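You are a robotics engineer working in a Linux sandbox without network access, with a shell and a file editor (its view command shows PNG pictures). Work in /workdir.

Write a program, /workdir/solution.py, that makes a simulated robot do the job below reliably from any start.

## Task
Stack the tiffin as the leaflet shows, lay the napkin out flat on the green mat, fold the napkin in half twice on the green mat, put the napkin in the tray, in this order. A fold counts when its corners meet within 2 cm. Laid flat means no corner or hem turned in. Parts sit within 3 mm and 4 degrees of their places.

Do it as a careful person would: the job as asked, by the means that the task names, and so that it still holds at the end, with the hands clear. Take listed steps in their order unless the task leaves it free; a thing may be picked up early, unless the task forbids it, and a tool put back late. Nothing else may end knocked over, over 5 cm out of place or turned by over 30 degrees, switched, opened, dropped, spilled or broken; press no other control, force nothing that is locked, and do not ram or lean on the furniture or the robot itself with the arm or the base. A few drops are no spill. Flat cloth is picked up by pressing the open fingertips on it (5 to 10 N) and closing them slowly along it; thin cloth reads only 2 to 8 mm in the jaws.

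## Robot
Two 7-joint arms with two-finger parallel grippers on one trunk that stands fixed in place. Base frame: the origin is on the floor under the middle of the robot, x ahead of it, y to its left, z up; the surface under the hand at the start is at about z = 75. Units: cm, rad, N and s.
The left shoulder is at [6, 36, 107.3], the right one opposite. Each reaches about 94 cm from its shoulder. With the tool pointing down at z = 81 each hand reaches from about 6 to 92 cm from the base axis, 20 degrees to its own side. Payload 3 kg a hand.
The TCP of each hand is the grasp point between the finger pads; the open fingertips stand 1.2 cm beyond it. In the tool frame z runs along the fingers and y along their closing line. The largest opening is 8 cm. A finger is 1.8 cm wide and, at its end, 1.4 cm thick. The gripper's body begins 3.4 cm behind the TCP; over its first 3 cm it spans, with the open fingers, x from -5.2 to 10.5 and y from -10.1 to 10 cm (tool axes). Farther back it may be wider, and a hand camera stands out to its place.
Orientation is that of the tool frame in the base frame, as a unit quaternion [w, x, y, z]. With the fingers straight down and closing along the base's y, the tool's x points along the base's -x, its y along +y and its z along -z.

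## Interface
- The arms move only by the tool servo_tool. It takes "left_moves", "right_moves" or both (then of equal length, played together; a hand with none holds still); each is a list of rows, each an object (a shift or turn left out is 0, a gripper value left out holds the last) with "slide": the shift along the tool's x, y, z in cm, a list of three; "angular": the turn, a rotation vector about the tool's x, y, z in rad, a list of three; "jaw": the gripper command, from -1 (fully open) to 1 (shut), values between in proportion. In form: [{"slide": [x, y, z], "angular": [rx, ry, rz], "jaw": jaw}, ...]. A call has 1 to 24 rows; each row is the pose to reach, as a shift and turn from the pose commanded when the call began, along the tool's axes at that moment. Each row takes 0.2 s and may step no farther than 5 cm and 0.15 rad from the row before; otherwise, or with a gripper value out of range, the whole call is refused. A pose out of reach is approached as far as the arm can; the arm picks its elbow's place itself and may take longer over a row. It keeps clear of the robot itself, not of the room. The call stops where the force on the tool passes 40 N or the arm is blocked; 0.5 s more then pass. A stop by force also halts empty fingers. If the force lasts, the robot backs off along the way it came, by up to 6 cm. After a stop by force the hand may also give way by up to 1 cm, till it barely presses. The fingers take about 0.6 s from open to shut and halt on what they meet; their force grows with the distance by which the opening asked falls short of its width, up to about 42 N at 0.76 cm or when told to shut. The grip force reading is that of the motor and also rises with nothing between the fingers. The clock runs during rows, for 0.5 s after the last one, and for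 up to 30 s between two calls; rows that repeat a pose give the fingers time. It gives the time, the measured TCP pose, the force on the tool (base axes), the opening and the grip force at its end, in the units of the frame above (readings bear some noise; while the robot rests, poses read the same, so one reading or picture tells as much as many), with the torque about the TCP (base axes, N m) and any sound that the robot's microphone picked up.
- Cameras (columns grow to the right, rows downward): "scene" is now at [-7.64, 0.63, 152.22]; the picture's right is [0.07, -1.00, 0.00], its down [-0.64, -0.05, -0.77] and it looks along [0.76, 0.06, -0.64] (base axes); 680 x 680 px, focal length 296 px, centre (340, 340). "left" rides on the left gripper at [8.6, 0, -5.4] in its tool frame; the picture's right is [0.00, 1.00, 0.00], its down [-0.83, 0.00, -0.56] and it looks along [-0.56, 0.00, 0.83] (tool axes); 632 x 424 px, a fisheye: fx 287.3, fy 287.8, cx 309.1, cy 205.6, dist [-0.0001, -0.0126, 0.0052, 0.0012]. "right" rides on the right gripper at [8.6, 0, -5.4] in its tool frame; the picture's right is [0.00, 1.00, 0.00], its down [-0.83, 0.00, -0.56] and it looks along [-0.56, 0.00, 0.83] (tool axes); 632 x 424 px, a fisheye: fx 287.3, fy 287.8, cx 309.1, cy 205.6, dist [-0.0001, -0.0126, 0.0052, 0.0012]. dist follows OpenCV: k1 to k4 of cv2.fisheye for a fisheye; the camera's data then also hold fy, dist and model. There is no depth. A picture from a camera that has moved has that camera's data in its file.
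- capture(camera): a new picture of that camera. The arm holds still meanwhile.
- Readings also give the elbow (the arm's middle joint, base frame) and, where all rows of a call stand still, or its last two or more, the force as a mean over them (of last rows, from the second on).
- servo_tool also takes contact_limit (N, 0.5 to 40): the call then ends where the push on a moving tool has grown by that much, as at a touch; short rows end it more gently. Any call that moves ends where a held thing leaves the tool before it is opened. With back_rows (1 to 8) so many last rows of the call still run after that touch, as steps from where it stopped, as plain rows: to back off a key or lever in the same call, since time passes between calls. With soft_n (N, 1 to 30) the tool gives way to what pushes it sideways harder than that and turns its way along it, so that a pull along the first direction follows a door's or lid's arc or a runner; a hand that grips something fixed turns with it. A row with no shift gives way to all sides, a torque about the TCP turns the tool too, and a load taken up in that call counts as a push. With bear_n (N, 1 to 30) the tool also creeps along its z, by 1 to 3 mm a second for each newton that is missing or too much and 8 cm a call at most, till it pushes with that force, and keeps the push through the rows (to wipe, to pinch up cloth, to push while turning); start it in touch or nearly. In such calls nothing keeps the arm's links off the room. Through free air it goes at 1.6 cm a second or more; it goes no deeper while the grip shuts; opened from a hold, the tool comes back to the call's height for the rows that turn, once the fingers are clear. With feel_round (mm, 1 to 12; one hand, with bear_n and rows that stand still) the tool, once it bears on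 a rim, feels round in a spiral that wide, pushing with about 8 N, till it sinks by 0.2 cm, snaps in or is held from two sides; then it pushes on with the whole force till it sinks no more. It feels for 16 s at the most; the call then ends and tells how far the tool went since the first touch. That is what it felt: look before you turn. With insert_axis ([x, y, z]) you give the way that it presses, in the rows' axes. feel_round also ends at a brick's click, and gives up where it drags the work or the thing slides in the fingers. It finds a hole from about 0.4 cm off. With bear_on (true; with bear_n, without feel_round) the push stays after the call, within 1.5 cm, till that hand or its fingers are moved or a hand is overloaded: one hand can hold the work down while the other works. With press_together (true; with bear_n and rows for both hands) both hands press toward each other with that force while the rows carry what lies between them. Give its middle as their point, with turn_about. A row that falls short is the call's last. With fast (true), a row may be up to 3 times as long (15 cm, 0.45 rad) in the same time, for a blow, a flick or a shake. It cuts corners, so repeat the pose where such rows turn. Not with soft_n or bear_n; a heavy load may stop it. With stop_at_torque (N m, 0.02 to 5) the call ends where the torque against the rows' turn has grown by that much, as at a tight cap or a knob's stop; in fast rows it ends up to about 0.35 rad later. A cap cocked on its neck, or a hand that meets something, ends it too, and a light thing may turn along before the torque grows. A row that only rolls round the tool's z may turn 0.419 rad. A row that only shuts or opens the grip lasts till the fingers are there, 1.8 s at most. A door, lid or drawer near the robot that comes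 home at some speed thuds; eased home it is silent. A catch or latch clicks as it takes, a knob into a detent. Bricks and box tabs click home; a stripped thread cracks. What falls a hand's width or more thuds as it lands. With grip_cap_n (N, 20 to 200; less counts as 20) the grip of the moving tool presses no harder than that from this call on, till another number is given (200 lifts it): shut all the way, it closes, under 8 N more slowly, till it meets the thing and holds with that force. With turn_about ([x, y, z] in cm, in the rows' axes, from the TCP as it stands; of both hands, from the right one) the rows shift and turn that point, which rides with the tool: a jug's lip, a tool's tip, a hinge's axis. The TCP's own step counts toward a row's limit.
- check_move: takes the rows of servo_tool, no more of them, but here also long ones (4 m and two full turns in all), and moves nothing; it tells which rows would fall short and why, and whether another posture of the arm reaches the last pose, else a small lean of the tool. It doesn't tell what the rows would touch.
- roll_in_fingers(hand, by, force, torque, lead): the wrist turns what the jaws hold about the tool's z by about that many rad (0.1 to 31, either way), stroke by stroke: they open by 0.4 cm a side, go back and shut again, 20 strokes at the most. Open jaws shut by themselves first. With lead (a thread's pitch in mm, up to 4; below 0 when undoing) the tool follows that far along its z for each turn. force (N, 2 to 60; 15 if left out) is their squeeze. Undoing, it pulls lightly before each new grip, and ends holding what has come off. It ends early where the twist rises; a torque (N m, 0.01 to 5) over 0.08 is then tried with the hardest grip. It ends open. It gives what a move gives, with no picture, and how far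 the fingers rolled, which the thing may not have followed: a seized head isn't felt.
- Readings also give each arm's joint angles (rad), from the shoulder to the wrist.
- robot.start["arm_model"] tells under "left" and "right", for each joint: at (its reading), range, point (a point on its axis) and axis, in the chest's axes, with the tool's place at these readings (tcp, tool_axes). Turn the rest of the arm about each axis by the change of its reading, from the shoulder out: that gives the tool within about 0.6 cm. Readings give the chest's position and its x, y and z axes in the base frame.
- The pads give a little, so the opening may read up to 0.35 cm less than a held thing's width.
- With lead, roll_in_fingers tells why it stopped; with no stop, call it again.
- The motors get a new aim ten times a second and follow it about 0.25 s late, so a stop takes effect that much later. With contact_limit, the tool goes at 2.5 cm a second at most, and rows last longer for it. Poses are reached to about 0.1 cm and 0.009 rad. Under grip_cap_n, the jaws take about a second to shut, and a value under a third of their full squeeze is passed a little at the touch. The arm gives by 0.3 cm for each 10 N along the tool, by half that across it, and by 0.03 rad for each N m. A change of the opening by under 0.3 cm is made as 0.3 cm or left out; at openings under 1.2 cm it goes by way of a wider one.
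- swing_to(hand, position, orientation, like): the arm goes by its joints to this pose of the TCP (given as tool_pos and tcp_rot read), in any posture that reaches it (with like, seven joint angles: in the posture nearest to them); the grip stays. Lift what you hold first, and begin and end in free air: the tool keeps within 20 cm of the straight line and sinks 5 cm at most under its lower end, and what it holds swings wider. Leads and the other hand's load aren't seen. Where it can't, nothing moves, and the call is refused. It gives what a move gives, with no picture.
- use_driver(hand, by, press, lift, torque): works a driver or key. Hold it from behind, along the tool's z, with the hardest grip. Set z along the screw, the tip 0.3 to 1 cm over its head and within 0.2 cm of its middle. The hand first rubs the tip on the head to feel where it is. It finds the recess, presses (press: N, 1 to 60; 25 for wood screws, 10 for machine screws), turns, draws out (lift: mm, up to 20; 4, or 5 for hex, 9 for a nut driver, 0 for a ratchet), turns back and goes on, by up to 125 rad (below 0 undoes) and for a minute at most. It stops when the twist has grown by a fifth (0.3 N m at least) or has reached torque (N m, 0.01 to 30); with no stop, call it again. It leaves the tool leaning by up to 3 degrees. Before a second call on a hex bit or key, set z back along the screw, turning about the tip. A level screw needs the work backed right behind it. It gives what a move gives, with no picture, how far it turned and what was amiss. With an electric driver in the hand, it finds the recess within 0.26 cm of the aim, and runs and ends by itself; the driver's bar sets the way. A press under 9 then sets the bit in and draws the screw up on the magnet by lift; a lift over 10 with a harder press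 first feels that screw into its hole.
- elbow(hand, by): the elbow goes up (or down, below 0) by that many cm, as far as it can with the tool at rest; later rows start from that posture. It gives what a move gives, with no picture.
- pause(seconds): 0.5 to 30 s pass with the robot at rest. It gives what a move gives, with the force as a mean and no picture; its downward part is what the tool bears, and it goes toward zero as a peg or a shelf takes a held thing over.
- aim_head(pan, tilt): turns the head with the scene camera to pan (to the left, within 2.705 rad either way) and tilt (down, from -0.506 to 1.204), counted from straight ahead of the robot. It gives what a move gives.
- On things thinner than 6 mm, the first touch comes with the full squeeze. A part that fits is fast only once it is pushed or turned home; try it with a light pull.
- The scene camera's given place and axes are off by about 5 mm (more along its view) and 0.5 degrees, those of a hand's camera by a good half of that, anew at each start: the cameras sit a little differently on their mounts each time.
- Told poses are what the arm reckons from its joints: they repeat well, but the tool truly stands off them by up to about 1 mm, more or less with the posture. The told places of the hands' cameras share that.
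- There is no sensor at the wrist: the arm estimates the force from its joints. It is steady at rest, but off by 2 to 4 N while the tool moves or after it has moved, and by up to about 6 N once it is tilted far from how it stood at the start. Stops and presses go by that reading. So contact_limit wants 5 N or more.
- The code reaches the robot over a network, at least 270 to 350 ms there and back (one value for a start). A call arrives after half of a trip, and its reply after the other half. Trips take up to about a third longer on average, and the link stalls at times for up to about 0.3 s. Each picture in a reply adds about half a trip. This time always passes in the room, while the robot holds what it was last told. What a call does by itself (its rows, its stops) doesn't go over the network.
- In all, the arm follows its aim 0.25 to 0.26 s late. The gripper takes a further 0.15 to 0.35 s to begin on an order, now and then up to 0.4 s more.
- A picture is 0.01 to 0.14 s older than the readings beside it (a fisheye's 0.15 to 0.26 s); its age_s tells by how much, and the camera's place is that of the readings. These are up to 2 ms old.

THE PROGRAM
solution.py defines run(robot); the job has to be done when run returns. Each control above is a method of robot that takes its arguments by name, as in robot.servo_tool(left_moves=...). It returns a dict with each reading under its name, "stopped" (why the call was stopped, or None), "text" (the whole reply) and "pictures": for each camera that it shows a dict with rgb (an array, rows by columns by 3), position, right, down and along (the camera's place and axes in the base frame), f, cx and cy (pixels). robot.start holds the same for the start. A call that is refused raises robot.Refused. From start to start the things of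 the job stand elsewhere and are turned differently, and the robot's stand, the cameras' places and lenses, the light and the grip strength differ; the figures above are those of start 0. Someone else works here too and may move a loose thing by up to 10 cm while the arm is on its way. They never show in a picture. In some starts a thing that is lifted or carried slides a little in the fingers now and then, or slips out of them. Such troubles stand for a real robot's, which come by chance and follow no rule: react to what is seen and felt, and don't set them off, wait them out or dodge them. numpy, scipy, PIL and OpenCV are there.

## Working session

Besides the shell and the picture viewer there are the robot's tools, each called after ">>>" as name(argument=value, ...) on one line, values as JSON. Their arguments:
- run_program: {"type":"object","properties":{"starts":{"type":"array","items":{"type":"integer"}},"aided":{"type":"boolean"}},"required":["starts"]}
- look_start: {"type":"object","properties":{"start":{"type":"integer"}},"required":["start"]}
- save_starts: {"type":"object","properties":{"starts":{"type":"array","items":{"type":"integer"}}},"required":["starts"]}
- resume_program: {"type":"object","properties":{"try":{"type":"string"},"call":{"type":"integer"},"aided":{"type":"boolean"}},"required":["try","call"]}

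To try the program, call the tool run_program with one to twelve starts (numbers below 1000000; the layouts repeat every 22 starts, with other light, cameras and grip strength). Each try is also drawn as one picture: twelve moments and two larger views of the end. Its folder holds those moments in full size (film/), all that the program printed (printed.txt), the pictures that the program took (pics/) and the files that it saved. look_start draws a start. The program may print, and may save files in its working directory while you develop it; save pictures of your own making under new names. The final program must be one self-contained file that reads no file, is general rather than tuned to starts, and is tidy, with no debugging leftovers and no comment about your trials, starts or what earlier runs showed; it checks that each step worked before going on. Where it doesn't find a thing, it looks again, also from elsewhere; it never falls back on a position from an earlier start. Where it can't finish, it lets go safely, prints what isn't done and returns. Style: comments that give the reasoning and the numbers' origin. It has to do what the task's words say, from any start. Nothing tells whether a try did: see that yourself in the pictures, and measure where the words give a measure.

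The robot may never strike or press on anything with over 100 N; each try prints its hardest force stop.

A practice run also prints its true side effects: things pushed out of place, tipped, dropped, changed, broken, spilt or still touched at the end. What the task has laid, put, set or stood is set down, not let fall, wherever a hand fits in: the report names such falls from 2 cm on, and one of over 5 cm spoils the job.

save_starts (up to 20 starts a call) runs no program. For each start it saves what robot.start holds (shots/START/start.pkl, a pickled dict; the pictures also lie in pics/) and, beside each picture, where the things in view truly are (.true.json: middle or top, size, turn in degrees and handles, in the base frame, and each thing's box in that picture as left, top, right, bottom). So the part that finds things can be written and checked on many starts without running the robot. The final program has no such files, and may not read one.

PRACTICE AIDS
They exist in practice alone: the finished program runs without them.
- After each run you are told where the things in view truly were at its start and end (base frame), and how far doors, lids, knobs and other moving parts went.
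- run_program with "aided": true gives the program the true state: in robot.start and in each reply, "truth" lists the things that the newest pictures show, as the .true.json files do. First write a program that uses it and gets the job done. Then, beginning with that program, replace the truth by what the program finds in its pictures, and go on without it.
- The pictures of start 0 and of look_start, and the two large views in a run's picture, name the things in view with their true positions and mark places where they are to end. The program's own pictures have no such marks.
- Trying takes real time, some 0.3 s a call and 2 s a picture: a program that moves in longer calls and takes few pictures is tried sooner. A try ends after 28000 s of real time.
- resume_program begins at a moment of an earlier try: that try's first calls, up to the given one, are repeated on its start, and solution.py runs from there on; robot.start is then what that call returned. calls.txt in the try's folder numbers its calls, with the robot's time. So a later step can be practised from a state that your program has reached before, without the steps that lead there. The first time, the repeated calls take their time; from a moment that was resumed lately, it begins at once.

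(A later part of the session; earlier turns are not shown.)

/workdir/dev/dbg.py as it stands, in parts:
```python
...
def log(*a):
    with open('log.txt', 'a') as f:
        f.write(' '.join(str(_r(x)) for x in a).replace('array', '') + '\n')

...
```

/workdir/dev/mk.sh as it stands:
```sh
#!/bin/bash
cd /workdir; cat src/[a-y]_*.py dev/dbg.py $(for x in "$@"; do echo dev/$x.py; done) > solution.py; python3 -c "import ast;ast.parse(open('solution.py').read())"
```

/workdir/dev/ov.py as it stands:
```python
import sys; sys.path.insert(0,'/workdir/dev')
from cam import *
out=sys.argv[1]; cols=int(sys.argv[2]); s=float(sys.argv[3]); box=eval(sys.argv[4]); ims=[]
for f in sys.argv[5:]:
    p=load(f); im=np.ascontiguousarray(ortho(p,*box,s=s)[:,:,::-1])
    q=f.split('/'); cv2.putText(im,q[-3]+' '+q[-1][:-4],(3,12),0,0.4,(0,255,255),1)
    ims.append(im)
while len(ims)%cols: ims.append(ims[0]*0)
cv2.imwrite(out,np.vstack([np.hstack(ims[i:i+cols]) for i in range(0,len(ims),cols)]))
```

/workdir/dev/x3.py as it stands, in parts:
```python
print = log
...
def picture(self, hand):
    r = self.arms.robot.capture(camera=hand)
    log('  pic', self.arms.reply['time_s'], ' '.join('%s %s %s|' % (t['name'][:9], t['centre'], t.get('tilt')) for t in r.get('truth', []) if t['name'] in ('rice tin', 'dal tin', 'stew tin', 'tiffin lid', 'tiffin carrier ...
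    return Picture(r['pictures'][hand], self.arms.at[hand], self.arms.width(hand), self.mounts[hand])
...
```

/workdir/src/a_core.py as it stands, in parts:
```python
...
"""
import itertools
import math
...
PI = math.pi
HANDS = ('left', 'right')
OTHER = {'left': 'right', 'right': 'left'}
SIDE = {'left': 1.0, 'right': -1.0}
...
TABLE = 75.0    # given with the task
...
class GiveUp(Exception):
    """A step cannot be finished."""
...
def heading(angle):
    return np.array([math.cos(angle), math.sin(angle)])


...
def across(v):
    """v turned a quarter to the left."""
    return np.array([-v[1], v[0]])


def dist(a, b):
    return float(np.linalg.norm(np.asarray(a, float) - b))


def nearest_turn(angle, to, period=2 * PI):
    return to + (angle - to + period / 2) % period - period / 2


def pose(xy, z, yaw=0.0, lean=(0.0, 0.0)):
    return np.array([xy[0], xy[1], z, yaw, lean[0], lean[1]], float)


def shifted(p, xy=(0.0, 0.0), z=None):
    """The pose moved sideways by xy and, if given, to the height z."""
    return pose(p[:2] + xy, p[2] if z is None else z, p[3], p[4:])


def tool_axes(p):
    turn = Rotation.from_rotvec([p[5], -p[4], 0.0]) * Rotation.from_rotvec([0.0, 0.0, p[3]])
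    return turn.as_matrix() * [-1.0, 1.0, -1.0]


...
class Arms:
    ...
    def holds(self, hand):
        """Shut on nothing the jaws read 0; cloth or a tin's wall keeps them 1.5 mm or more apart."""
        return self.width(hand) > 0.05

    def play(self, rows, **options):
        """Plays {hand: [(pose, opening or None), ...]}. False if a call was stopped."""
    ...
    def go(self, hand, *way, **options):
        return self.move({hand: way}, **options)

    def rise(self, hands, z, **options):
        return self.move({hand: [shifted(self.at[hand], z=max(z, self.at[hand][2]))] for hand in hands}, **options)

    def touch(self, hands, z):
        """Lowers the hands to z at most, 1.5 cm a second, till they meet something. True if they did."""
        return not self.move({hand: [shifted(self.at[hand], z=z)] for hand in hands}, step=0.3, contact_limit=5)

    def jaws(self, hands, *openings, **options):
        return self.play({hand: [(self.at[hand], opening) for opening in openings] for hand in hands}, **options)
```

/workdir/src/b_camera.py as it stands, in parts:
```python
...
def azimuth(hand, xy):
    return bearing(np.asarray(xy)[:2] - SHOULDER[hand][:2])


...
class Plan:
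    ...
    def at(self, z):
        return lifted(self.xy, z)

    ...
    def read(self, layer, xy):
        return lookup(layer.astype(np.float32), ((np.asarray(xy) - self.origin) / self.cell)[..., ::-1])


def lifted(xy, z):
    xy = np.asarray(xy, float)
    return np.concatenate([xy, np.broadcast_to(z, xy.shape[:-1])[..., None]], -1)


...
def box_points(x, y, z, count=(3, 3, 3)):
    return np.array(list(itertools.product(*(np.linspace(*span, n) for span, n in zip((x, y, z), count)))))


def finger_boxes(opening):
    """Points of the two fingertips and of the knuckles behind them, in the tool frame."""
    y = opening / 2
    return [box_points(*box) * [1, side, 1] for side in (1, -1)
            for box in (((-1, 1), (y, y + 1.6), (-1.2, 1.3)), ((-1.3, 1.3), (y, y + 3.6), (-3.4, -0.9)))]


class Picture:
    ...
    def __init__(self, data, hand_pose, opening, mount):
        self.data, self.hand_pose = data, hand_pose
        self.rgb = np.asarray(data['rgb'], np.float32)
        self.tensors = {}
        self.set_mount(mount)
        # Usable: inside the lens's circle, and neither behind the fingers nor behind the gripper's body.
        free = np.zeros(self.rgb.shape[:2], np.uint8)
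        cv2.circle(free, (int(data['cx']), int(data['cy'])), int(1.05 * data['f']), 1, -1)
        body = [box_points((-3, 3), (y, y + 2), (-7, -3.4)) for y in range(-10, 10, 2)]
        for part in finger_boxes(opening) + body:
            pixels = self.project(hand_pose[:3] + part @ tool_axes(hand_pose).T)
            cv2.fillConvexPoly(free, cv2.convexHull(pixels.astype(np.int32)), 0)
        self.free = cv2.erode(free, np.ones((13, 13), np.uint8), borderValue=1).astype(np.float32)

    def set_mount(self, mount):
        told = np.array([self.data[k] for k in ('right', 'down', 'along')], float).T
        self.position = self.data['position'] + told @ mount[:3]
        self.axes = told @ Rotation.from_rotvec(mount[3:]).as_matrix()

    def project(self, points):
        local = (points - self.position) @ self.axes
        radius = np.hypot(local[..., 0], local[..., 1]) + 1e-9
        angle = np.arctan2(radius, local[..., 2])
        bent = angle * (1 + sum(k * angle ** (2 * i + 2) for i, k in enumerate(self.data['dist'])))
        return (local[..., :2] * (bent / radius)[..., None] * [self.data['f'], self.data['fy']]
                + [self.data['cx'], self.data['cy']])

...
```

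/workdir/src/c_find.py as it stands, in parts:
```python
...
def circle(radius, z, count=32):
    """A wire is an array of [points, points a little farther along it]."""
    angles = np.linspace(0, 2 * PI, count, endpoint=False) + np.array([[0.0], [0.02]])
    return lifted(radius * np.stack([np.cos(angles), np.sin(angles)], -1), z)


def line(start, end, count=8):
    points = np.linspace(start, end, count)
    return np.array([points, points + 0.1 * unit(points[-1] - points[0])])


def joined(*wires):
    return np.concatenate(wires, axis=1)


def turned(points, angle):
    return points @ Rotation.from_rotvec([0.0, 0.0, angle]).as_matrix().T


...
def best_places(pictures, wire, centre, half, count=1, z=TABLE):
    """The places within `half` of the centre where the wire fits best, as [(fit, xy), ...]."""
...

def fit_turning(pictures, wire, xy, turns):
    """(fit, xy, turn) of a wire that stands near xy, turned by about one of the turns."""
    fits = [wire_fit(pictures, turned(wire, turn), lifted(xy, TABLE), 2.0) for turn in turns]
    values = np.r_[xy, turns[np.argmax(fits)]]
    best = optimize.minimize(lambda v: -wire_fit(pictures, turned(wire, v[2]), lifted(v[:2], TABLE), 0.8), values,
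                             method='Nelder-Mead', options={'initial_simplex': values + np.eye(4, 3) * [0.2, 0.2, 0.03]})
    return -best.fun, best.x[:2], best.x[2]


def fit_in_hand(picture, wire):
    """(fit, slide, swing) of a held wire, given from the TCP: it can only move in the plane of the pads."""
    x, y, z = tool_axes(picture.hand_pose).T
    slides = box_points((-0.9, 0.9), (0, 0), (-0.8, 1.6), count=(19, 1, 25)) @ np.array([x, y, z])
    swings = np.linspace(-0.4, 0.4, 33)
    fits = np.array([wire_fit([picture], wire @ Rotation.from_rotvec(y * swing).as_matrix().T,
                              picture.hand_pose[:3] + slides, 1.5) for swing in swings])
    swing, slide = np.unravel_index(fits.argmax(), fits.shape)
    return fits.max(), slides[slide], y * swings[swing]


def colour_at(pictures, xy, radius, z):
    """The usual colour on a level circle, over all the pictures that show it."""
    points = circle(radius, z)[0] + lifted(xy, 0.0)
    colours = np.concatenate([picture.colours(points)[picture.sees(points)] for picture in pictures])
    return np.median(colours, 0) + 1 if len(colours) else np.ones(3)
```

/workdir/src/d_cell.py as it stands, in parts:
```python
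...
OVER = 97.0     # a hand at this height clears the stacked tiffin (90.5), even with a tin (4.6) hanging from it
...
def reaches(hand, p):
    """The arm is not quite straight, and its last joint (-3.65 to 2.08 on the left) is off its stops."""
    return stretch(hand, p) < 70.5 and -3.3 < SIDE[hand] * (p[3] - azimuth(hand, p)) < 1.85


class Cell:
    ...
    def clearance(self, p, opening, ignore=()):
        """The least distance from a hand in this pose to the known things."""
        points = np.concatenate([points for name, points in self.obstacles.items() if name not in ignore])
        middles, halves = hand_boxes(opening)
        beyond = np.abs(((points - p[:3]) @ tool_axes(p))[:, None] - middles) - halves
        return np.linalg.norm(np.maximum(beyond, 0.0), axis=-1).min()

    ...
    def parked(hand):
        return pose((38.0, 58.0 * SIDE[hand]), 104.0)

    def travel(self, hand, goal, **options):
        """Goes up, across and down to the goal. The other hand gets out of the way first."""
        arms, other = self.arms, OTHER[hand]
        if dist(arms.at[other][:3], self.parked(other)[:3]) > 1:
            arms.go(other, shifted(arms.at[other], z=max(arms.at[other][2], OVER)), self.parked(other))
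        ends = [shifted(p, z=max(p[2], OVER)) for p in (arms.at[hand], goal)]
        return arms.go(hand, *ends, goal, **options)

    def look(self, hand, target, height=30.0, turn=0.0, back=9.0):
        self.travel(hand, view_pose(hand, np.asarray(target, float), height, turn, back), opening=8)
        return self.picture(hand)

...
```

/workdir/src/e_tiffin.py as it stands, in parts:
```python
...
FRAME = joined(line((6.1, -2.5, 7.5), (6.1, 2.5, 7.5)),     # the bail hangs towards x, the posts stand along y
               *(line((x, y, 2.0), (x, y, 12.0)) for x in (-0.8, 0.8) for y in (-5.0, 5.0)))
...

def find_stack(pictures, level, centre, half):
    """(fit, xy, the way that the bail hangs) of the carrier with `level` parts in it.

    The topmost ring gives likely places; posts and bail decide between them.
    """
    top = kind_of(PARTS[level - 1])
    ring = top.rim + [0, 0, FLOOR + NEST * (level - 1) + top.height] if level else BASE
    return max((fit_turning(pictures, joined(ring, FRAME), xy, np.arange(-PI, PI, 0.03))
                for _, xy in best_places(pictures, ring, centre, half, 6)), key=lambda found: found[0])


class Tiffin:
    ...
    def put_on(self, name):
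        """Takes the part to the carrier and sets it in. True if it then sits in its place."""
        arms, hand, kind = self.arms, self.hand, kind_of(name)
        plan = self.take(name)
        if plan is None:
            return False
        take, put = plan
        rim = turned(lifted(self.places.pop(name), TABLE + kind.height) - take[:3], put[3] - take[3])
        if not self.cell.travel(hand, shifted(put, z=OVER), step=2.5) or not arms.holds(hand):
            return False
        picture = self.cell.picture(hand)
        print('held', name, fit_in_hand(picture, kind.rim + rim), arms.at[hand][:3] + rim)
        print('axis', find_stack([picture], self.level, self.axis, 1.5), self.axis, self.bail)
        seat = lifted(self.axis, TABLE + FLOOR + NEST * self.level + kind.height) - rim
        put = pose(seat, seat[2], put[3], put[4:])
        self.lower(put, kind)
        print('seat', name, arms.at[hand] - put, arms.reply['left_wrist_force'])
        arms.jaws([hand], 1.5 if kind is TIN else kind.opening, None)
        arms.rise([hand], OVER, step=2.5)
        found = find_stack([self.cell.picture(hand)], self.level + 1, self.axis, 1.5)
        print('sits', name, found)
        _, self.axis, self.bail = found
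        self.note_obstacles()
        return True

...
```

```bash
cd /workdir; python3 - <<'E'
s=open('src/b_camera.py').read()
old=s[s.index("        # Usable: inside"):s.index("    def set_mount")]
new='''        # Usable: inside the lens's circle, and neither behind the fingers nor behind the gripper's body.
        self.free = cv2.circle(np.zeros(self.rgb.shape[:2], np.float32), (int(data['cx']), int(data['cy'])),
                               int(1.03 * data['f']), 1, -1)
        body = [box_points((-3, 3), (y, y + 2), (-7, -3.4)) for y in range(-10, 10, 2)]
        for part in finger_boxes(opening) + body:
            self.hide(hand_pose[:3] + part @ tool_axes(hand_pose).T)

    def hide(self, points):
        """Marks what lies behind the body with these corners as unseen, with a margin of 6 pixels."""
        hull = cv2.convexHull(self.project(points).astype(np.int32))
        cv2.fillConvexPoly(self.free, hull, 0)
        cv2.polylines(self.free, [hull], True, 0, 12)

'''
s=s.replace(old,new); open('src/b_camera.py','w').write(s)
s=open('src/e_tiffin.py').read()
s=s.replace("def find_stack(pictures, level, centre, half):","def find_stack(pictures, level, centre, half, bail=None):")
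s=s.replace("    return max((fit_turning(pictures, joined(ring, FRAME), xy, np.arange(-PI, PI, 0.03))\n                for _, xy in best_places(pictures, ring, centre, half, 6)), key=lambda found: found[0])",
"    turns = np.arange(-PI, PI, 0.03) if bail is None else bail + np.arange(-0.3, 0.3, 0.03)\n    return max((fit_turning(pictures, joined(ring, FRAME), xy, turns)\n                for _, xy in best_places(pictures, ring, centre, half, 6)), key=lambda found: found[0])")
s=s.replace("        print('axis', find_stack([picture], self.level, self.axis, 1.5), self.axis, self.bail)","        picture.hide(arms.at[hand][:3] + rim + np.r_[circle(4.8, 0.0)[0], circle(4.8, -kind.height)[0]])\n        print('axis', find_stack([picture], self.level, self.axis, 1.5, self.bail), self.axis, self.bail)")
s=s.replace("self.level + 1, self.axis, 1.5)","self.level + 1, self.axis, 1.5, self.bail)")
open('src/e_tiffin.py','w').write(s)
E
dev/mk.sh x3
```

```text
(no output)
```

>>> run_program(starts=[1,12,19,25,28,31,36,47], aided=true)

```text
start 1: the program ran to its end; ended at 190 s after 77 calls; force stops 0; side effects: none; picture: runs/044_start1/film.png
truly, at the start (base frame, cm): rice tin middle [45.2, 27.4, 77.3], turned -92.0 degrees; dal tin middle [71.8, 16.8, 77.3], turned -92.0 degrees; stew tin middle [69.9, 31.5, 77.3], turned -76.0 degrees; tiffin lid middle [84.2, 28.3, 76.7], turned -78.0 degrees; napkin middle [84.4, -43.9, 76.7], its own corners [[83.0, -34.0, 75.3], [88.5, -40.8, 75.1], [91.6, -50.3, 75.1], [76.8, -43.1, 75.1]], 26% lying open; green mat top [66.6, -7.5, 75.2], turned 90.0 degrees; tray top [60.5, -39.4, 75.5], turned -93.0 degrees; tiffin carrier middle [58.7, 17.0, 82.0], turned -90.0 degrees; tray middle [60.5, -39.4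, 76.4], turned -93.0 degrees; tiffin leaflet middle [93.7, -5.5, 88.3], turned -90.0 degrees; spice scoop middle [59.0, 48.0, 75.5], turned -20.0 degrees
truly, at the end (base frame, cm): rice tin middle [58.1, 16.9, 77.6], turned -97.0 degrees; dal tin middle [58.0, 17.0, 81.5], turned 92.0 degrees; stew tin middle [57.9, 17.0, 85.4], turned -73.0 degrees; tiffin lid middle [57.9, 17.1, 88.7], turned -62.0 degrees; napkin middle [84.4, -43.9, 76.7], its own corners [[83.0, -34.0, 75.3], [88.5, -40.8, 75.1], [91.6, -50.3, 75.1], [76.8, -43.1, 75.1]], 26% lying open; green mat top [66.6, -7.5, 75.2], turned 90.0 degrees; tray top [60.5, -39.4, 75.5], turned -93.0 degrees; tiffin carrier middle [58.6, 16.9, 82.0], turned -90.0 degrees; spice scoop middle [59.0, 48.0, 75.5], turned -20.0 degrees; tray middle [60.5, -39.4, 76.4], turned -93.0 degrees; tiffin leaflet middle [93.7, -5.5, 88.3], turned -90.0 degrees; salt cup middle [58.0, 56.5, 77.0], turned -90.0 degrees

start 12: the program ran to its end; ended at 266 s after 107 calls; force stops 0; side effects: none; picture: runs/044_start12/film.png
truly, at the start (base frame, cm): rice tin middle [45.5, 41.8, 77.3], turned -103.0 degrees; dal tin middle [72.0, 36.9, 77.3], turned -94.0 degrees; stew tin middle [65.0, 52.2, 77.3], turned -55.0 degrees; tiffin lid middle [85.8, 45.4, 76.7], turned -125.0 degrees; napkin middle [84.3, -23.9, 76.7], its own corners [[83.0, -14.0, 75.3], [88.5, -20.9, 75.1], [91.6, -30.3, 75.1], [76.7, -23.1, 75.1]], 26% lying open; green mat top [66.5, 12.5, 75.2], turned 90.0 degrees; tray top [57.9, -19.8, 75.5], turned -97.0 degrees; tray middle [57.9, -19.8, 76.4], turned -97.0 degrees; tiffin carrier middle [58.7, 37.0, 82.0], turned -90.0 degrees
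truly, at the end (base frame, cm): rice tin middle [57.7, 37.3, 77.6], turned -108.0 degrees; dal tin middle [57.7, 37.3, 81.5], turned -1.0 degrees; stew tin middle [57.8, 37.4, 85.4], turned -90.0 degrees; tiffin lid middle [57.8, 37.4, 88.7], turned -88.0 degrees; napkin middle [84.3, -23.9, 76.7], its own corners [[83.0, -14.0, 75.3], [88.5, -20.9, 75.1], [91.6, -30.3, 75.1], [76.7, -23.1, 75.1]], 26% lying open; green mat top [66.5, 12.5, 75.2], turned 90.0 degrees; tray top [57.9, -19.8, 75.5], turned -97.0 degrees; tiffin carrier middle [58.3, 37.2, 82.0], turned -94.0 degrees; spice scoop middle [59.1, 68.0, 75.5], turned -20.0 degrees; salt cup middle [58.1, 76.5, 77.0], turned -90.0 degrees; tiffin leaflet middle [93.7, 14.5, 88.3], turned -90.0 degrees

start 19: the program ran to its end; ended at 199 s after 78 calls; force stops 0; side effects: none; picture: runs/044_start19/film.png
truly, at the start (base frame, cm): rice tin middle [54.1, 61.7, 77.3], turned -89.0 degrees; dal tin middle [72.5, 47.0, 77.3], turned -90.0 degrees; stew tin middle [66.6, 62.6, 77.3], turned -98.0 degrees; tiffin lid middle [79.9, 61.8, 76.7], turned -96.0 degrees; napkin middle [84.3, -13.9, 76.7], its own corners [[83.0, -4.0, 75.3], [88.5, -10.8, 75.1], [91.6, -20.3, 75.1], [76.8, -13.1, 75.1]], 26% lying open; green mat top [66.5, 22.5, 75.2], turned 90.0 degrees; tray top [54.8, -12.6, 75.5], turned -121.0 degrees; tray middle [54.8, -12.6, 76.4], turned -121.0 degrees; spice scoop middle [59.0, 78.0, 75.5], turned -20.0 degrees; salt cup middle [58.0, 86.5, 77.0], turned -90.0 degrees
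truly, at the end (base frame, cm): rice tin middle [58.1, 47.0, 77.6], turned -92.0 degrees; dal tin middle [58.0, 47.0, 81.5], turned 177.0 degrees; stew tin middle [57.9, 47.0, 85.4], turned -102.0 degrees; tiffin lid middle [57.9, 47.0, 88.7], turned -63.0 degrees; napkin middle [84.3, -13.9, 76.7], its own corners [[83.0, -4.0, 75.3], [88.5, -10.8, 75.1], [91.6, -20.3, 75.1], [76.8, -13.1, 75.1]], 26% lying open; green mat top [66.5, 22.5, 75.2], turned 90.0 degrees; tray top [54.8, -12.6, 75.5], turned -121.0 degrees; tiffin carrier middle [58.6, 47.1, 82.0], turned -90.0 degrees; spice scoop middle [59.0, 78.0, 75.5], turned -20.0 degrees; tiffin leaflet middle [93.1, 24.2, 88.3], turned -88.0 degrees; salt cup middle [58.0, 86.5, 77.0], turned -90.0 degrees

start 25: the program ran to its end; ended at 188 s after 75 calls; force stops 0; side effects: none; picture: runs/044_start25/film.png
truly, at the start (base frame, cm): rice tin middle [53.2, 43.3, 77.3], turned -68.0 degrees; dal tin middle [71.3, 28.1, 77.3], turned -91.0 degrees; stew tin middle [69.2, 44.3, 77.3], turned -98.0 degrees; tiffin lid middle [86.0, 34.3, 76.7], turned -83.0 degrees; napkin middle [84.3, -33.9, 76.7], its own corners [[83.0, -24.0, 75.3], [88.5, -30.8, 75.1], [91.6, -40.3, 75.1], [76.8, -33.1, 75.1]], 26% lying open; green mat top [66.5, 2.5, 75.2], turned 90.0 degrees; tray top [59.9, -28.2, 75.5], turned -92.0 degrees; tray middle [59.9, -28.2, 76.4], turned -92.0 degrees; tiffin carrier middle [58.7, 27.0, 82.0], turned -90.0 degrees
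truly, at the end (base frame, cm): rice tin middle [57.8, 27.3, 77.6], turned -70.0 degrees; dal tin middle [57.7, 27.3, 81.5], turned 2.0 degrees; stew tin middle [57.7, 27.3, 85.4], turned -99.0 degrees; tiffin lid middle [57.6, 27.3, 88.7], turned -50.0 degrees; napkin middle [84.3, -33.9, 76.7], its own corners [[83.0, -24.0, 75.3], [88.5, -30.8, 75.1], [91.6, -40.3, 75.1], [76.8, -33.1, 75.1]], 26% lying open; green mat top [66.5, 2.5, 75.2], turned 90.0 degrees; tray top [59.9, -28.2, 75.5], turned -92.0 degrees; tiffin carrier middle [58.4, 27.2, 82.0], turned -91.0 degrees; spice scoop middle [59.0, 58.0, 75.5], turned -20.0 degrees; tiffin leaflet middle [93.7, 4.5, 88.3], turned -90.0 degrees; salt cup middle [58.0, 66.5, 77.0], turned -90.0 degrees

start 28: the program ran to its end; ended at 188 s after 75 calls; force stops 0; side effects: none; picture: runs/044_start28/film.png
truly, at the start (base frame, cm): rice tin middle [54.4, 50.8, 77.3], turned -113.0 degrees; dal tin middle [72.6, 37.0, 77.3], turned -90.0 degrees; stew tin middle [68.7, 54.4, 77.3], turned -95.0 degrees; tiffin lid middle [86.0, 46.7, 76.7], turned -118.0 degrees; napkin middle [84.3, -23.9, 76.7], its own corners [[83.0, -14.0, 75.3], [88.5, -20.9, 75.1], [91.6, -30.3, 75.1], [76.7, -23.1, 75.1]], 26% lying open; green mat top [66.5, 12.5, 75.2], turned 90.0 degrees; tray top [58.6, -17.7, 75.5], turned -87.0 degrees; tiffin carrier middle [58.7, 37.0, 82.0], turned -90.0 degrees; tray middle [58.6, -17.7, 76.4], turned -87.0 degrees; spice scoop middle [59.1, 68.0, 75.5], turned -20.0 degrees
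truly, at the end (base frame, cm): rice tin middle [58.0, 37.1, 77.6], turned -115.0 degrees; dal tin middle [57.9, 37.2, 81.5], turned 0.0 degrees; stew tin middle [57.9, 37.1, 85.4], turned -96.0 degrees; tiffin lid middle [57.8, 37.1, 88.7], turned -92.0 degrees; napkin middle [84.3, -23.9, 76.7], its own corners [[83.0, -14.0, 75.3], [88.5, -20.9, 75.1], [91.6, -30.3, 75.1], [76.7, -23.1, 75.1]], 26% lying open; green mat top [66.5, 12.5, 75.2], turned 90.0 degrees; tray top [58.6, -17.7, 75.5], turned -87.0 degrees; tiffin carrier middle [58.7, 37.1, 82.0], turned -88.0 degrees; spice scoop middle [59.1, 68.0, 75.5], turned -20.0 degrees; tiffin leaflet middle [92.9, 15.7, 88.3], turned -88.0 degrees; salt cup middle [58.1, 76.5, 77.0], turned -90.0 degrees

start 31: the program ran to its end; ended at 186 s after 75 calls; force stops 0; side effects: none; picture: runs/044_start31/film.png
truly, at the start (base frame, cm): rice tin middle [54.0, 51.2, 77.3], turned -81.0 degrees; dal tin middle [71.9, 36.9, 77.3], turned -95.0 degrees; stew tin middle [67.6, 55.0, 77.3], turned -85.0 degrees; tiffin lid middle [86.3, 44.0, 76.7], turned -101.0 degrees; napkin middle [84.3, -23.9, 76.7], its own corners [[83.0, -14.0, 75.3], [88.5, -20.8, 75.1], [91.6, -30.3, 75.1], [76.8, -23.1, 75.1]], 26% lying open; green mat top [66.5, 12.5, 75.2], turned 90.0 degrees; tray top [60.3, -21.1, 75.5], turned -99.0 degrees; tray middle [60.3, -21.1, 76.4], turned -99.0 degrees; tiffin carrier middle [58.7, 37.0, 82.0], turned -90.0 degrees
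truly, at the end (base frame, cm): rice tin middle [58.0, 37.0, 77.6], turned -84.0 degrees; dal tin middle [57.9, 37.0, 81.5], turned -2.0 degrees; stew tin middle [57.8, 36.9, 85.4], turned -90.0 degrees; tiffin lid middle [57.7, 36.9, 88.7], turned -59.0 degrees; napkin middle [84.3, -23.9, 76.7], its own corners [[83.0, -14.0, 75.3], [88.5, -20.8, 75.1], [91.6, -30.3, 75.1], [76.8, -23.1, 75.1]], 26% lying open; green mat top [66.5, 12.5, 75.2], turned 90.0 degrees; tray top [60.3, -21.1, 75.5], turned -99.0 degrees; tiffin carrier middle [58.6, 37.0, 82.0], turned -92.0 degrees; spice scoop middle [59.0, 68.0, 75.5], turned -20.0 degrees; tiffin leaflet middle [93.7, 14.5, 88.3], turned -90.0 degrees; salt cup middle [58.0, 76.5, 77.0], turned -90.0 degrees

start 36: the program ran to its end; ended at 195 s after 77 calls; force stops 0; side effects: none; picture: runs/044_start36/film.png
truly, at the start (base frame, cm): rice tin middle [49.9, 41.2, 77.3], turned -125.0 degrees; dal tin middle [72.5, 27.0, 77.3], turned -90.0 degrees; stew tin middle [68.5, 40.7, 77.3], turned -85.0 degrees; tiffin lid middle [83.7, 33.0, 76.7], turned -85.0 degrees; napkin middle [84.3, -33.9, 76.7], its own corners [[83.0, -24.0, 75.3], [88.5, -30.8, 75.1], [91.6, -40.3, 75.1], [76.8, -33.1, 75.1]], 26% lying open; green mat top [66.5, 2.5, 75.2], turned 90.0 degrees; tray top [60.8, -32.6, 75.5], turned -77.0 degrees; tiffin carrier middle [58.7, 27.0, 82.0], turned -90.0 degrees; tray middle [60.8, -32.6, 76.4], turned -77.0 degrees
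truly, at the end (base frame, cm): rice tin middle [57.9, 27.2, 77.6], turned -127.0 degrees; dal tin middle [57.9, 27.2, 81.5], turned 177.0 degrees; stew tin middle [57.8, 27.1, 85.4], turned -80.0 degrees; tiffin lid middle [57.8, 27.1, 88.7], turned -22.0 degrees; napkin middle [84.3, -33.9, 76.7], its own corners [[83.0, -24.0, 75.3], [88.5, -30.8, 75.1], [91.6, -40.3, 75.1], [76.8, -33.1, 75.1]], 26% lying open; green mat top [66.5, 2.5, 75.2], turned 90.0 degrees; tray top [60.8, -32.6, 75.5], turned -77.0 degrees; tiffin carrier middle [58.5, 27.2, 82.0], turned -90.0 degrees; spice scoop middle [59.0, 58.0, 75.5], turned -20.0 degrees; tiffin leaflet middle [92.9, 5.2, 88.3], turned -90.0 degrees; tray middle [60.8, -32.6, 76.4], turned -77.0 degrees; salt cup middle [58.0, 66.5, 77.0], turned -90.0 degrees

start 47: the program ran to its end; ended at 185 s after 75 calls; force stops 0; side effects: none; picture: runs/044_start47/film.png
truly, at the start (base frame, cm): rice tin middle [53.2, 43.3, 77.3], turned -68.0 degrees; dal tin middle [71.3, 28.0, 77.3], turned -91.0 degrees; stew tin middle [69.2, 44.3, 77.3], turned -98.0 degrees; tiffin lid middle [86.0, 34.2, 76.7], turned -83.0 degrees; napkin middle [84.3, -33.9, 76.7], its own corners [[83.0, -24.0, 75.3], [88.5, -30.9, 75.1], [91.6, -40.3, 75.1], [76.7, -33.1, 75.1]], 26% lying open; green mat top [66.5, 2.5, 75.2], turned 90.0 degrees; tray top [59.9, -28.2, 75.5], turned -92.0 degrees; tiffin carrier middle [58.7, 27.0, 82.0], turned -90.0 degrees; tray middle [59.9, -28.2, 76.4], turned -92.0 degrees
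truly, at the end (base frame, cm): rice tin middle [57.9, 26.8, 77.6], turned -84.0 degrees; dal tin middle [57.8, 26.8, 81.5], turned -4.0 degrees; stew tin middle [57.7, 26.8, 85.4], turned -102.0 degrees; tiffin lid middle [57.6, 26.8, 88.7], turned -36.0 degrees; napkin middle [84.3, -33.9, 76.7], its own corners [[83.0, -24.0, 75.3], [88.5, -30.9, 75.1], [91.6, -40.3, 75.1], [76.7, -33.1, 75.1]], 26% lying open; green mat top [66.5, 2.5, 75.2], turned 90.0 degrees; tray top [59.9, -28.2, 75.5], turned -92.0 degrees; tiffin carrier middle [58.5, 26.8, 82.0], turned -89.0 degrees; spice scoop middle [59.1, 58.0, 75.5], turned -20.0 degrees; tiffin leaflet middle [93.7, 4.5, 88.3], turned -90.0 degrees; salt cup middle [58.1, 66.5, 77.0], turned -90.0 degrees
```

```bash
cd /workdir; cat > dev/tif.py <<'E'
import sys,glob,re
for r in sorted(glob.glob(f'/workdir/runs/{sys.argv[1]}*')):
    print(r[14:]); last=''
    for l in open(r+'/log.txt'):
        l=re.sub(' +',' ',l.rstrip()).replace('[ ','[').replace('-0. ','0 ').replace('0. ','0 ')
        if l.startswith(' pic'): last=l; continue
        T={m[0].strip()[:3]+m[0][-2:]:(m[1].replace(',',''),m[2]) for m in re.findall(r'([a-z ]+) (\[[^\]]*\]) (\d+)\|',last[5:])}
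        w=l.split(' ')
        if w[0] in('mat','parts','carrier'): continue
        if w[0]=='hover': print('  ',w[1],w[2+(w[1]!='lid')],end=' '); key={'rice':'ricin','dal':'dalin','stew':'stein','lid':'tifli'}[w[1]]; continue
        if w[0]=='held': print('H',re.findall(r'\((.*)\)',l)[0],'t',T.get(key,'  ')[1],end=' '); continue
        if w[0]=='axis': print('A',l.split(' ')[1][1:],end=' '); continue
        if w[0]=='seat': print('S',re.findall(r'\[(.*?)\]',l)[0].split(' ')[2],end=' '); continue
        if w[0]=='sits': print(re.findall(r'\((.*)\)',l)[0],*T.get(key,''),T.get('tifca',' ')[0]); continue
        print(l[:200])
E
python3 dev/tif.py 044
```

```text
044_start1
   rice 0.44 H 0.3 [0 0 -0.] [0 0 -0.] t 1 A 0.31 S 0.04 0.36 [58.19 16.91] 0.01 [58.1 17.0 77.6] 0 [58.7 17.0 82.0]
   dal 0.5 H 0.35 [0 -0.2 0 ] [0 0 0.] t 0 A 0.27 S 0.01 0.43 [58.11 16.89] 0.0 [58.1 16.9 81.5] 0 [58.7 16.9 82.0]
   stew 0.54 H 0.37 [0 -0.2 -0.1] [0 0 -0.] t 1 A 0.26 S 0.02 0.39 [58.09 16.87] -0.31 [58.0 16.9 85.4] 0 [58.6 16.9 82.0]
   lid 0.52 H 0.38 [-0.09 0.03 0.1 ] [-0.01 -0.02 0 ] t 0 A 0.27 S 0.08 0.41 [58.1 16.98] 0.01 [57.9 17.1 88.7] 0 [58.6 16.9 82.0]
044_start12
   rice 0.42  !! 79.4 ['stopped in row 3 (left hand): the held thing left the tool; the commanded pose is now the measured one']
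   rice 0.42 H 0.25 [0 0.1 0 ] [0 0 -0.] t 1 A 0.3 S 0 0.35 [57.9 37.06] -0.03 [57.9 36.9 77.6] 0 [58.5 36.9 82.0]
   dal 0.5 H 0.35 [0 0 -0.1] [-0.02 0 0 ] t 0 A 0.18 S 0.27 0.41 [57.81 37.19] -0.08 [57.8 37.1 81.5] 0 [58.4 37.1 82.0]
   stew 0.07    stew 0.55  !! 195.8 ['heard: thud', 'stopped in row 7 (left hand): the held thing left the tool; the commanded pose is now the measured one']
   stew 0.54 H 0.34 [0.01 0.1 -0.1 ] [0 0 -0.] t 1 A 0.26 S 0.24 0.38 [57.77 37.27] -0.08 [57.8 37.2 85.4] 0 [58.4 37.1 82.0]
   lid 0.53 H 0.38 [0 0 -0.] [0 0 -0.] t 1 A 0.36 S 0.2 0.35 [57.78 37.43] -0.06 [57.8 37.4 88.7] 0 [58.3 37.2 82.0]
044_start19
   rice 0.42 H 0.22 [0 0.1 0 ] [0 0 0.] t 0 A 0.33 S 0 0.36 [58.03 47.06] 0.0 [58.0 47.2 77.6] 0 [58.6 47.2 82.0]
   dal 0.54 H 0.35 [0 0.2 -0.2] [0 0 0.] t 0 A 0.3 S 0.03 0.41 [58.05 47.12] 0.04 [58.1 47.1 81.5] 0 [58.6 47.1 82.0]
   stew 0.51 H 0.34 [0 -0.1 -0.2] [0.02 0 0 ] t 0 A 0.29 S 0.04 0.41 [57.94 47.03] -0.01 [58.0 47.0 85.4] 0 [58.6 47.1 82.0]
   lid 0.56 H 0.42 [0 0 0.1] [0 -0.02 0 ] t 1 A 0.27 S -0.03 0.37 [58. 46.9] -0.06 [57.9 47.0 88.7] 0 [58.6 47.1 82.0]
044_start25
   rice 0.45 H 0.25 [0 0.2 0 ] [0 0 0.] t 0 A 0.37 S -0.05 0.33 [57.86 27.16] -0.01 [57.9 27.1 77.6] 0 [58.5 27.1 82.0]
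   dal 0.52 H 0.34 [0 0 -0.2] [0 0 -0.] t 0 A 0.28 S 0.09 0.39 [57.72 27.27] -0.0 [57.8 27.1 81.5] 0 [58.5 27.1 82.0]
   stew 0.52 H 0.34 [0 0 -0.2] [0 0 -0.] t 1 A 0.25 S 0 0.38 [57.61 27.47] -0.3 [57.7 27.3 85.4] 0 [58.4 27.2 82.0]
   lid 0.48 H 0.36 [-0.11 0.03 0.08] [0 0 -0.] t 0 A 0.36 S 0.02 0.39 [57.59 27.33] -0.08 [57.6 27.3 88.7] 0 [58.4 27.2 82.0]
044_start28
   rice 0.42 H 0.25 [0 0.1 -0.1] [0 0 0.] t 0 A 0.4 S 0.02 0.38 [58.01 36.93] 0.01 [58.1 37.0 77.6] 0 [58.6 36.9 82.0]
   dal 0.5 H 0.36 [0 0 -0.2] [0 0 -0.] t 0 A 0.27 S 0.07 0.41 [57.92 37.07] 0.03 [58.0 37.0 81.5] 0 [58.6 37.0 82.0]
   stew 0.55 H 0.38 [0 0 -0.1] [0 0 0.] t 0 A 0.27 S -0.01 0.39 [57.84 37.19] -0.28 [57.9 37.1 85.4] 0 [58.6 37.0 82.0]
   lid 0.51 H 0.44 [0.07 -0.02 0.12] [0 0 0.] t 0 A 0.37 S -0.02 0.42 [57.85 37.03] 0.06 [57.8 37.1 88.7] 0 [58.7 37.1 82.0]
044_start31
   rice 0.44 H 0.28 [0 0 -0.] [0 0 -0.] t 0 A 0.31 S 0 0.34 [58.08 36.89] -0.01 [58.2 36.9 77.6] 0 [58.7 36.9 82.0]
   dal 0.5 H 0.35 [0 0 -0.] [0 0 -0.] t 1 A 0.26 S -0.04 0.41 [58.02 36.97] -0.01 [58.1 37.0 81.5] 0 [58.7 36.9 82.0]
   stew 0.53 H 0.36 [0 -0.1 -0.1] [0 0 -0.] t 0 A 0.24 S -0.07 0.39 [57.93 36.96] -0.13 [58.0 37.0 85.4] 0 [58.7 37.0 82.0]
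   lid 0.5 H 0.39 [-0.02 0 0.1 ] [0 0 -0.] t 0 A 0.34 S -0.01 0.38 [57.93 36.82] -0.04 [57.7 36.9 88.7] 0 [58.6 37.0 82.0]
044_start36
   rice 0.44 H 0.26 [0 0.2 0 ] [0 0 -0.] t 0 A 0.34 S -0.03 0.36 [57.93 27.14] 0.01 [57.9 27.1 77.6] 0 [58.6 27.1 82.0]
   dal 0.52 H 0.38 [0 0 -0.1] [0 0 -0.] t 0 A 0.26 S -0.03 0.43 [57.92 27.14] -0.0 [58.0 27.2 81.5] 0 [58.5 27.1 82.0]
   stew 0.55 H 0.36 [0 0 -0.2] [0 0 -0.] t 1 A 0.29 S 0.03 0.39 [57.83 27.3 ] -0.02 [57.9 27.2 85.4] 0 [58.5 27.1 82.0]
   lid 0.51 H 0.39 [-0.1 0 0.1] [0 -0.05 0 ] t 0 A 0.27 S 0.09 0.37 [57.84 27.08] 0.22 [57.8 27.1 88.7] 0 [58.5 27.2 82.0]
044_start47
   rice 0.44 H 0.26 [0 0 -0.1] [0 0 0.] t 0 A 0.32 S 0.05 0.28 [57.87 26.74] 0.03 [57.9 27.0 77.6] 0 [58.6 26.9 82.0]
   dal 0.48 H 0.3 [0 0.1 -0.1] [0.02 0 0 ] t 0 A 0.27 S 0.04 0.39 [57.8 26.84] 0.02 [57.9 26.9 81.5] 0 [58.5 26.8 82.0]
   stew 0.52 H 0.35 [0 0 -0.1] [0.02 0 0 ] t 0 A 0.25 S -0.02 0.37 [57.69 26.85] -0.05 [57.8 26.8 85.4] 0 [58.5 26.8 82.0]
   lid 0.45 H 0.28 [-0.04 0 0.2 ] [0 -0.02 0 ] t 1 A 0.34 S -0.03 0.36 [57.68 26.76] 0.04 [57.6 26.8 88.7] 0 [58.5 26.8 82.0]
```

```bash
cd /workdir; cat > src/e_tiffin.py <<'E'


# ---------------------------------------------------------------- the tiffin

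# The order is the leaflet's. Sizes were measured in pictures and by touch; heights count from the table.
PARTS = ('rice tin', 'dal tin', 'stew tin', 'lid')
NEST = 3.9          # a tin is 4.6 high and sinks 0.7 into the one below
FLOOR = 0.3         # the carrier's base plate
BASE = circle(4.52, 0.4)
FRAME = joined(line((6.1, -2.5, 7.5), (6.1, 2.5, 7.5)),     # the bail hangs towards x, the posts stand along y
               *(line((x, y, 2.0), (x, y, 12.0)) for x in (-0.8, 0.8) for y in (-5.0, 5.0)))

# The wire of a part's rim, that rim's height, the radius and height of the grip, and the opening for it.
Kind = collections.namedtuple('Kind', 'rim height radius grip opening')
# A tin is pinched by its wall, with the fingertips just short of the food; the lid by its knob (2.3 wide).
TIN = Kind(joined(circle(4.55, 0.0), circle(4.67, 0.0)), height=4.58, radius=4.61, grip=4.2, opening=2.0)
LID = Kind(circle(4.76, 0.0, 64), height=0.8, radius=0.0, grip=3.0, opening=5.0)


def kind_of(name):
    return LID if name == 'lid' else TIN


def food_in(pictures, xy):
    """Green and blue as shares of red are about 0.45 and 0.2 in stew, 0.75 and 0.2 in dal, 0.95 and 0.9 in rice."""
    red, green, blue = colour_at(pictures, xy, 2.0, TABLE + 3.5)
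    return 'rice tin' if blue > 0.6 * red else 'dal tin' if green > 0.6 * red else 'stew tin'


def has_knob(pictures, xy):
    """The black knob is about half as bright as the lid round it."""
    return colour_at(pictures, xy, 0.5, TABLE + 3.4).sum() < 0.7 * colour_at(pictures, xy, 3.0, TABLE + 1.4).sum()


def find_parts(pictures, centre, half):
    """{name: xy} of the tins and the lid. True rims fit by 0.4 and more, chance ones by 0.3 at most."""
    found = {}
    for fit, xy in best_places(pictures, TIN.rim, centre, half, 6, TABLE + TIN.height):
        if fit > 0.33:
            found.setdefault(food_in(pictures, xy), xy)
    for fit, xy in best_places(pictures, LID.rim, centre, half, 6, TABLE + LID.height):
        if fit > 0.3 and has_knob(pictures, xy):
            found.setdefault('lid', xy)
    return found


def top_ring(count):
    """The topmost circle of the carrier with so many parts in it."""
    kind = kind_of(PARTS[count - 1])
    return kind.rim + [0, 0, FLOOR + NEST * (count - 1) + kind.height] if count else BASE


def find_stack(pictures, count, centre, half):
    """(fit, axis, the way that the bail hangs): the ring gives likely places, posts and bail decide."""
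    ring = top_ring(count)
    return max((fit_turning(pictures, joined(ring, FRAME), xy) for _, xy in best_places(pictures, ring, centre, half, 6)),
               key=lambda found: found[0])


class Tiffin:
    """Stacks the tins and the lid in the carrier, with the hand on whose side it stands."""

    def __init__(self, cell):
        self.cell, self.arms = cell, cell.arms
        self.hand = self.axis = self.bail = None
        self.places = {}
        self.count = 0

    def stack(self):
        if not any(self.look_round(hand) for hand in HANDS):
            raise GiveUp('the carrier is not to be seen')
        failures = 0
        while self.count < len(PARTS):
            name = PARTS[self.count]
            if name in self.places and self.put_on(name):
                continue
            failures += 1
            if failures > 12 or not self.look_round(self.hand):
                raise GiveUp(f'the {name} could not be stacked')

    def look_round(self, hand):
        """Finds the carrier and the loose parts anew, if need be from three more sides. True if the carrier is seen."""
        side, seen = SIDE[hand], False
        centre = self.cell.mat[:2] + (0, 32 * side)
        for turns in ((1.2, 0.0, -1.2), (-0.6, 1.6, 0.6)):
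            pictures = [self.cell.look(hand, centre + shift, 32, side * turn)
                        for turn, shift in zip(turns, ((0, 4 * side), (-9, -2 * side), (6, -6 * side)))]
            places = find_parts(pictures, centre, (32, 28))
            # A part that is nowhere on the table may have got into the carrier without being seen there.
            counts = [self.count] + [self.count + 1] * (self.hand is not None and PARTS[self.count] not in places)
            (fit, axis, bail), count = max(((find_stack(pictures, count, centre, (26, 22)), count) for count in counts),
                                           key=lambda found: found[0][0])
            if fit > 0.27:      # the carrier fits by 0.35 and more, other things by 0.22 at most
                self.hand, self.axis, self.bail, self.count, seen = hand, axis, bail, count, True
                self.places = {name: xy for name, xy in places.items() if name in PARTS[count:] and dist(xy, axis) > 5}
                self.note_obstacles()
                if len(self.places) == len(PARTS) - count:
                    break
        return seen

    def note_obstacles(self):
        posts = box_points((-0.8, 0.8), (-5.6, 5.6), (1, 14), (2, 2, 10))
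        bail = box_points((1, 6.4), (-5.6, 5.6), (7, 11.5), (4, 7, 2))
        tins = [circle(4.8, FLOOR + NEST * k + 0.7)[0] for k in range(self.count + 1)]
        obstacles = self.cell.obstacles
        obstacles['tiffin'] = turned(np.concatenate([posts, bail] + tins), self.bail) + lifted(self.axis, TABLE)
        for name in PARTS:
            obstacles.pop(name, None)
        for name, xy in self.places.items():
            obstacles[name] = np.r_[circle(4.8, kind_of(name).height)[0], [[0, 0, 3.5]]] + lifted(xy, TABLE)

    def plan(self, name):
        """The hand's pose for taking the part and its yaw for setting it in, or None.

        A tin goes in held on the side away from the bail, where the gripper's body passes between the posts.
        The lid can lie so far off that the fingers have to lean.
        """
        kind, hand, xy = kind_of(name), self.hand, self.places[name]
        easy = azimuth(hand, self.axis) - 0.7 * SIDE[hand]      # the middle of the wrist's range
        leans = (0.0,) if kind is TIN else (0.0, 0.2, 0.4, 0.6, -0.2, -0.4, -0.6)
        best, best_merit = None, -math.inf
        for yaw, side, lean in itertools.product(np.arange(-4.5, 4.5, 0.13), (1, -1), leans):
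            take = pose(xy + across(heading(yaw)) * side * kind.radius, TABLE + kind.grip, yaw, heading(yaw) * lean)
            yaw_in = nearest_turn(self.bail + side * PI / 2, easy) if kind is TIN else nearest_turn(self.bail, yaw, PI)
            if not reaches(hand, take) or not reaches(hand, pose(self.axis, TABLE + 8, yaw_in)):
                continue
            gap = self.cell.clearance(take, kind.opening, ignore=(name,))
            merit = min(gap, 3.0) - 3 * abs(lean) - 0.2 * abs(yaw - yaw_in) - 0.2 * abs(yaw - easy)
            if gap > 0.4 and merit > best_merit:
                best, best_merit = (take, yaw_in), merit
        return best

    def take(self, name):
        """Looks at the part from just above, follows it if it has moved, and grips it. Gives the plan, or None."""
        arms, hand, kind = self.arms, self.hand, kind_of(name)
        for _ in range(3):
            plan = self.plan(name)
            if plan is None:
                return None
            take, yaw_in = plan
            self.cell.travel(hand, shifted(take, z=take[2] + 5), opening=kind.opening)
            picture = self.cell.picture(hand)
            fit, xy = best_places([picture], kind.rim, self.places[name], 2.0, z=TABLE + kind.height)[0]
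            if fit < 0.27:
                return None
            shift, self.places[name] = xy - self.places[name], xy
            if np.linalg.norm(shift) < 0.8:
                take = shifted(take, shift)
                if arms.go(hand, shifted(take, z=take[2] + 3), take, step=1.0, contact_limit=6):
                    arms.jaws([hand], 0, 0)
                    if arms.holds(hand):
                        return take, yaw_in
                    arms.jaws([hand], kind.opening)
                return None
        return None

    def put_on(self, name):
        """Takes the part to the carrier and sets it in. True if it is then seen in its place."""
        arms, hand, kind = self.arms, self.hand, kind_of(name)
        plan = self.take(name)
        if plan is None:
            return False
        take, yaw_in = plan
        rim = turned(lifted(self.places.pop(name), TABLE + kind.height) - take[:3], yaw_in - take[3])
        put = pose(self.axis - rim[:2], TABLE + FLOOR + NEST * self.count + kind.grip, yaw_in,
                   turned(lifted(take[4:], 0.0), yaw_in - take[3]))
        if not (self.cell.travel(hand, shifted(put, z=OVER), step=2.5) and self.set_in(put, kind, rim)):
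            if arms.holds(hand):
                self.cell.travel(hand, shifted(take, z=take[2] + 3), step=2.5)
                arms.touch([hand], take[2] - 1.0)
            self.let_go(kind)
            return False
        self.let_go(kind)
        fit, xy = best_places([self.cell.picture(hand)], top_ring(self.count + 1), self.axis, 1.5)[0]
        if fit < 0.27 or dist(xy, self.axis) > 0.8:
            return False
        self.axis, self.count = xy, self.count + 1
        self.note_obstacles()
        return True

    def let_go(self, kind):
        self.arms.jaws([self.hand], kind.opening - 0.5, None)
        self.arms.rise([self.hand], OVER, step=2.5)

    def set_in(self, put, kind, rim):
        """Lowers the held part to its seat, unless it has swung in the fingers or the carrier has gone."""
        arms, hand = self.arms, self.hand
        picture = self.cell.picture(hand)
        fit, slide, swing = fit_in_hand(picture, kind.rim + rim)
        if not arms.holds(hand) or fit > 0.2 and abs(swing) > 0.07:
            return False
        if fit > 0.2 and np.linalg.norm(slide) > 0.35:      # less than that is within the fit's own error
            put = shifted(put, -slide[:2], put[2] - slide[2])
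        picture.hide(arms.at[hand][:3] + rim + np.r_[circle(4.8, 0.0)[0], circle(4.8, -kind.height)[0]])
        if best_places([picture], top_ring(self.count), self.axis, 0.3)[0][0] < 0.15:
            return False
        z = TABLE + 14.5 + kind.grip
        for shift in (0.0, 0.3, -0.3):
            aim = shifted(put, heading(self.bail) * shift)
            arms.go(hand, shifted(aim, z=max(z, arms.at[hand][2])), shifted(aim, z=z))
            self.lower(aim, kind)
            high = arms.at[hand][2] - put[2]
            # On its seat it stops within 0.3 of the height reckoned, on the rim below it 0.7 higher.
            if not arms.holds(hand) or not 0.45 < high < 1.3:
                return arms.holds(hand) and -0.7 < high <= 0.45
            z = put[2] + 2.0
            arms.rise([hand], z)
        return False

    def lower(self, put, kind):
        """Lowers the held part till it bears.

        The posts leave a tin 1 mm a side, and one that comes 3 mm off their middle wedges in their flared
        ends (12.5 to 14 high). A wiggle lets it slide in; a smaller one does the same at the seat.
        """
        along, sideways = heading(self.bail), across(heading(self.bail))
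        rows, z = [], self.arms.at[self.hand][2]
        while z > put[2] - 0.8:
            foot, phase = z - kind.grip - TABLE, len(rows) * PI / 2
            flare = np.interp(foot, (10.8, 12.0, 13.6, 14.4), (0.0, 0.33, 0.33, 0.0)) * (kind is TIN)
            nest = np.interp(z - put[2], (0.0, 0.4, 1.0, 1.3), (0.0, 0.15, 0.15, 0.0))
            rows.append((shifted(put, sideways * flare * math.sin(phase) + along * nest * math.cos(phase), z), None))
            z -= 0.15 if flare or z < put[2] + 1.8 else 0.5
        self.arms.play({self.hand: rows}, contact_limit=6)
E
python3 - <<'E'
s=open('src/a_core.py').read(); s=s.replace('import itertools','import collections\nimport itertools'); open('src/a_core.py','w').write(s)
s=open('src/c_find.py').read()
s=s.replace('''def fit_turning(pictures, wire, xy, turns):
    """(fit, xy, turn) of a wire that stands near xy, turned by about one of the turns."""
''','''def fit_turning(pictures, wire, xy):
    """(fit, xy, turn) of a wire that stands on the table near xy, turned any way."""
    turns = np.arange(-PI, PI, 0.03)
''').replace("return fits.max(), slides[slide], y * swings[swing]","return fits.max(), slides[slide], swings[swing]")
open('src/c_find.py','w').write(s)
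s=open('src/d_cell.py').read()
s=s.replace('''    def travel(self, hand, goal, **options):
        """Goes up, across and down to the goal. The other hand gets out of the way first."""
        arms, other = self.arms, OTHER[hand]
        if dist(arms.at[other][:3], self.parked(other)[:3]) > 1:
            arms.go(other, shifted(arms.at[other], z=max(arms.at[other][2], OVER)), self.parked(other))
''','''    def travel(self, hand, goal, **options):
        """Goes up, across and down to the goal. The other hand gets out of the way first."""
        arms, other = self.arms, OTHER[hand]
        if dist(arms.at[other][:3], self.parked(other)[:3]) > 1:
            arms.go(other, shifted(arms.at[other], z=max(arms.at[other][2], OVER)), self.parked(other))
        if 'opening' in options and arms.at[hand][2] < TABLE + 8:      # the fingers move only clear of things
            arms.rise([hand], TABLE + 9)
''')
open('src/d_cell.py','w').write(s)
E
dev/mk.sh x3; ls runs/008_start2/pics runs/025_start2/pics | tr '\n' ' ' | sed 's/[0-9]*_[a-z]*.json//g'; rm -f v/a.png; python3 dev/ov.py v/a.png 4 9 "(45,90,-22,26)" runs/008_start{2,3}/pics/01[45]_left.png runs/008_start{2,3}/pics/02[89]_right.png 2>&1 | tail -3
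```

```text
runs/008_start2/pics:  000_left.png  000_right.png  000_scene.png  002_right.png  011_scene.png  015_left.png  020_left.png  024_scene.png  029_right.png  038_scene.png  047_right.png  runs/025_start2/pics:  111_right.png  118_right.png  119_left.png  121_right.png  122_left.png     d=json.load(open(path+'.json'))
                ~~~~^^^^^^^^^^^^^^
FileNotFoundError: [Errno 2] No such file or directory: 'runs/008_start3/pics/01[45]_left.json'
```

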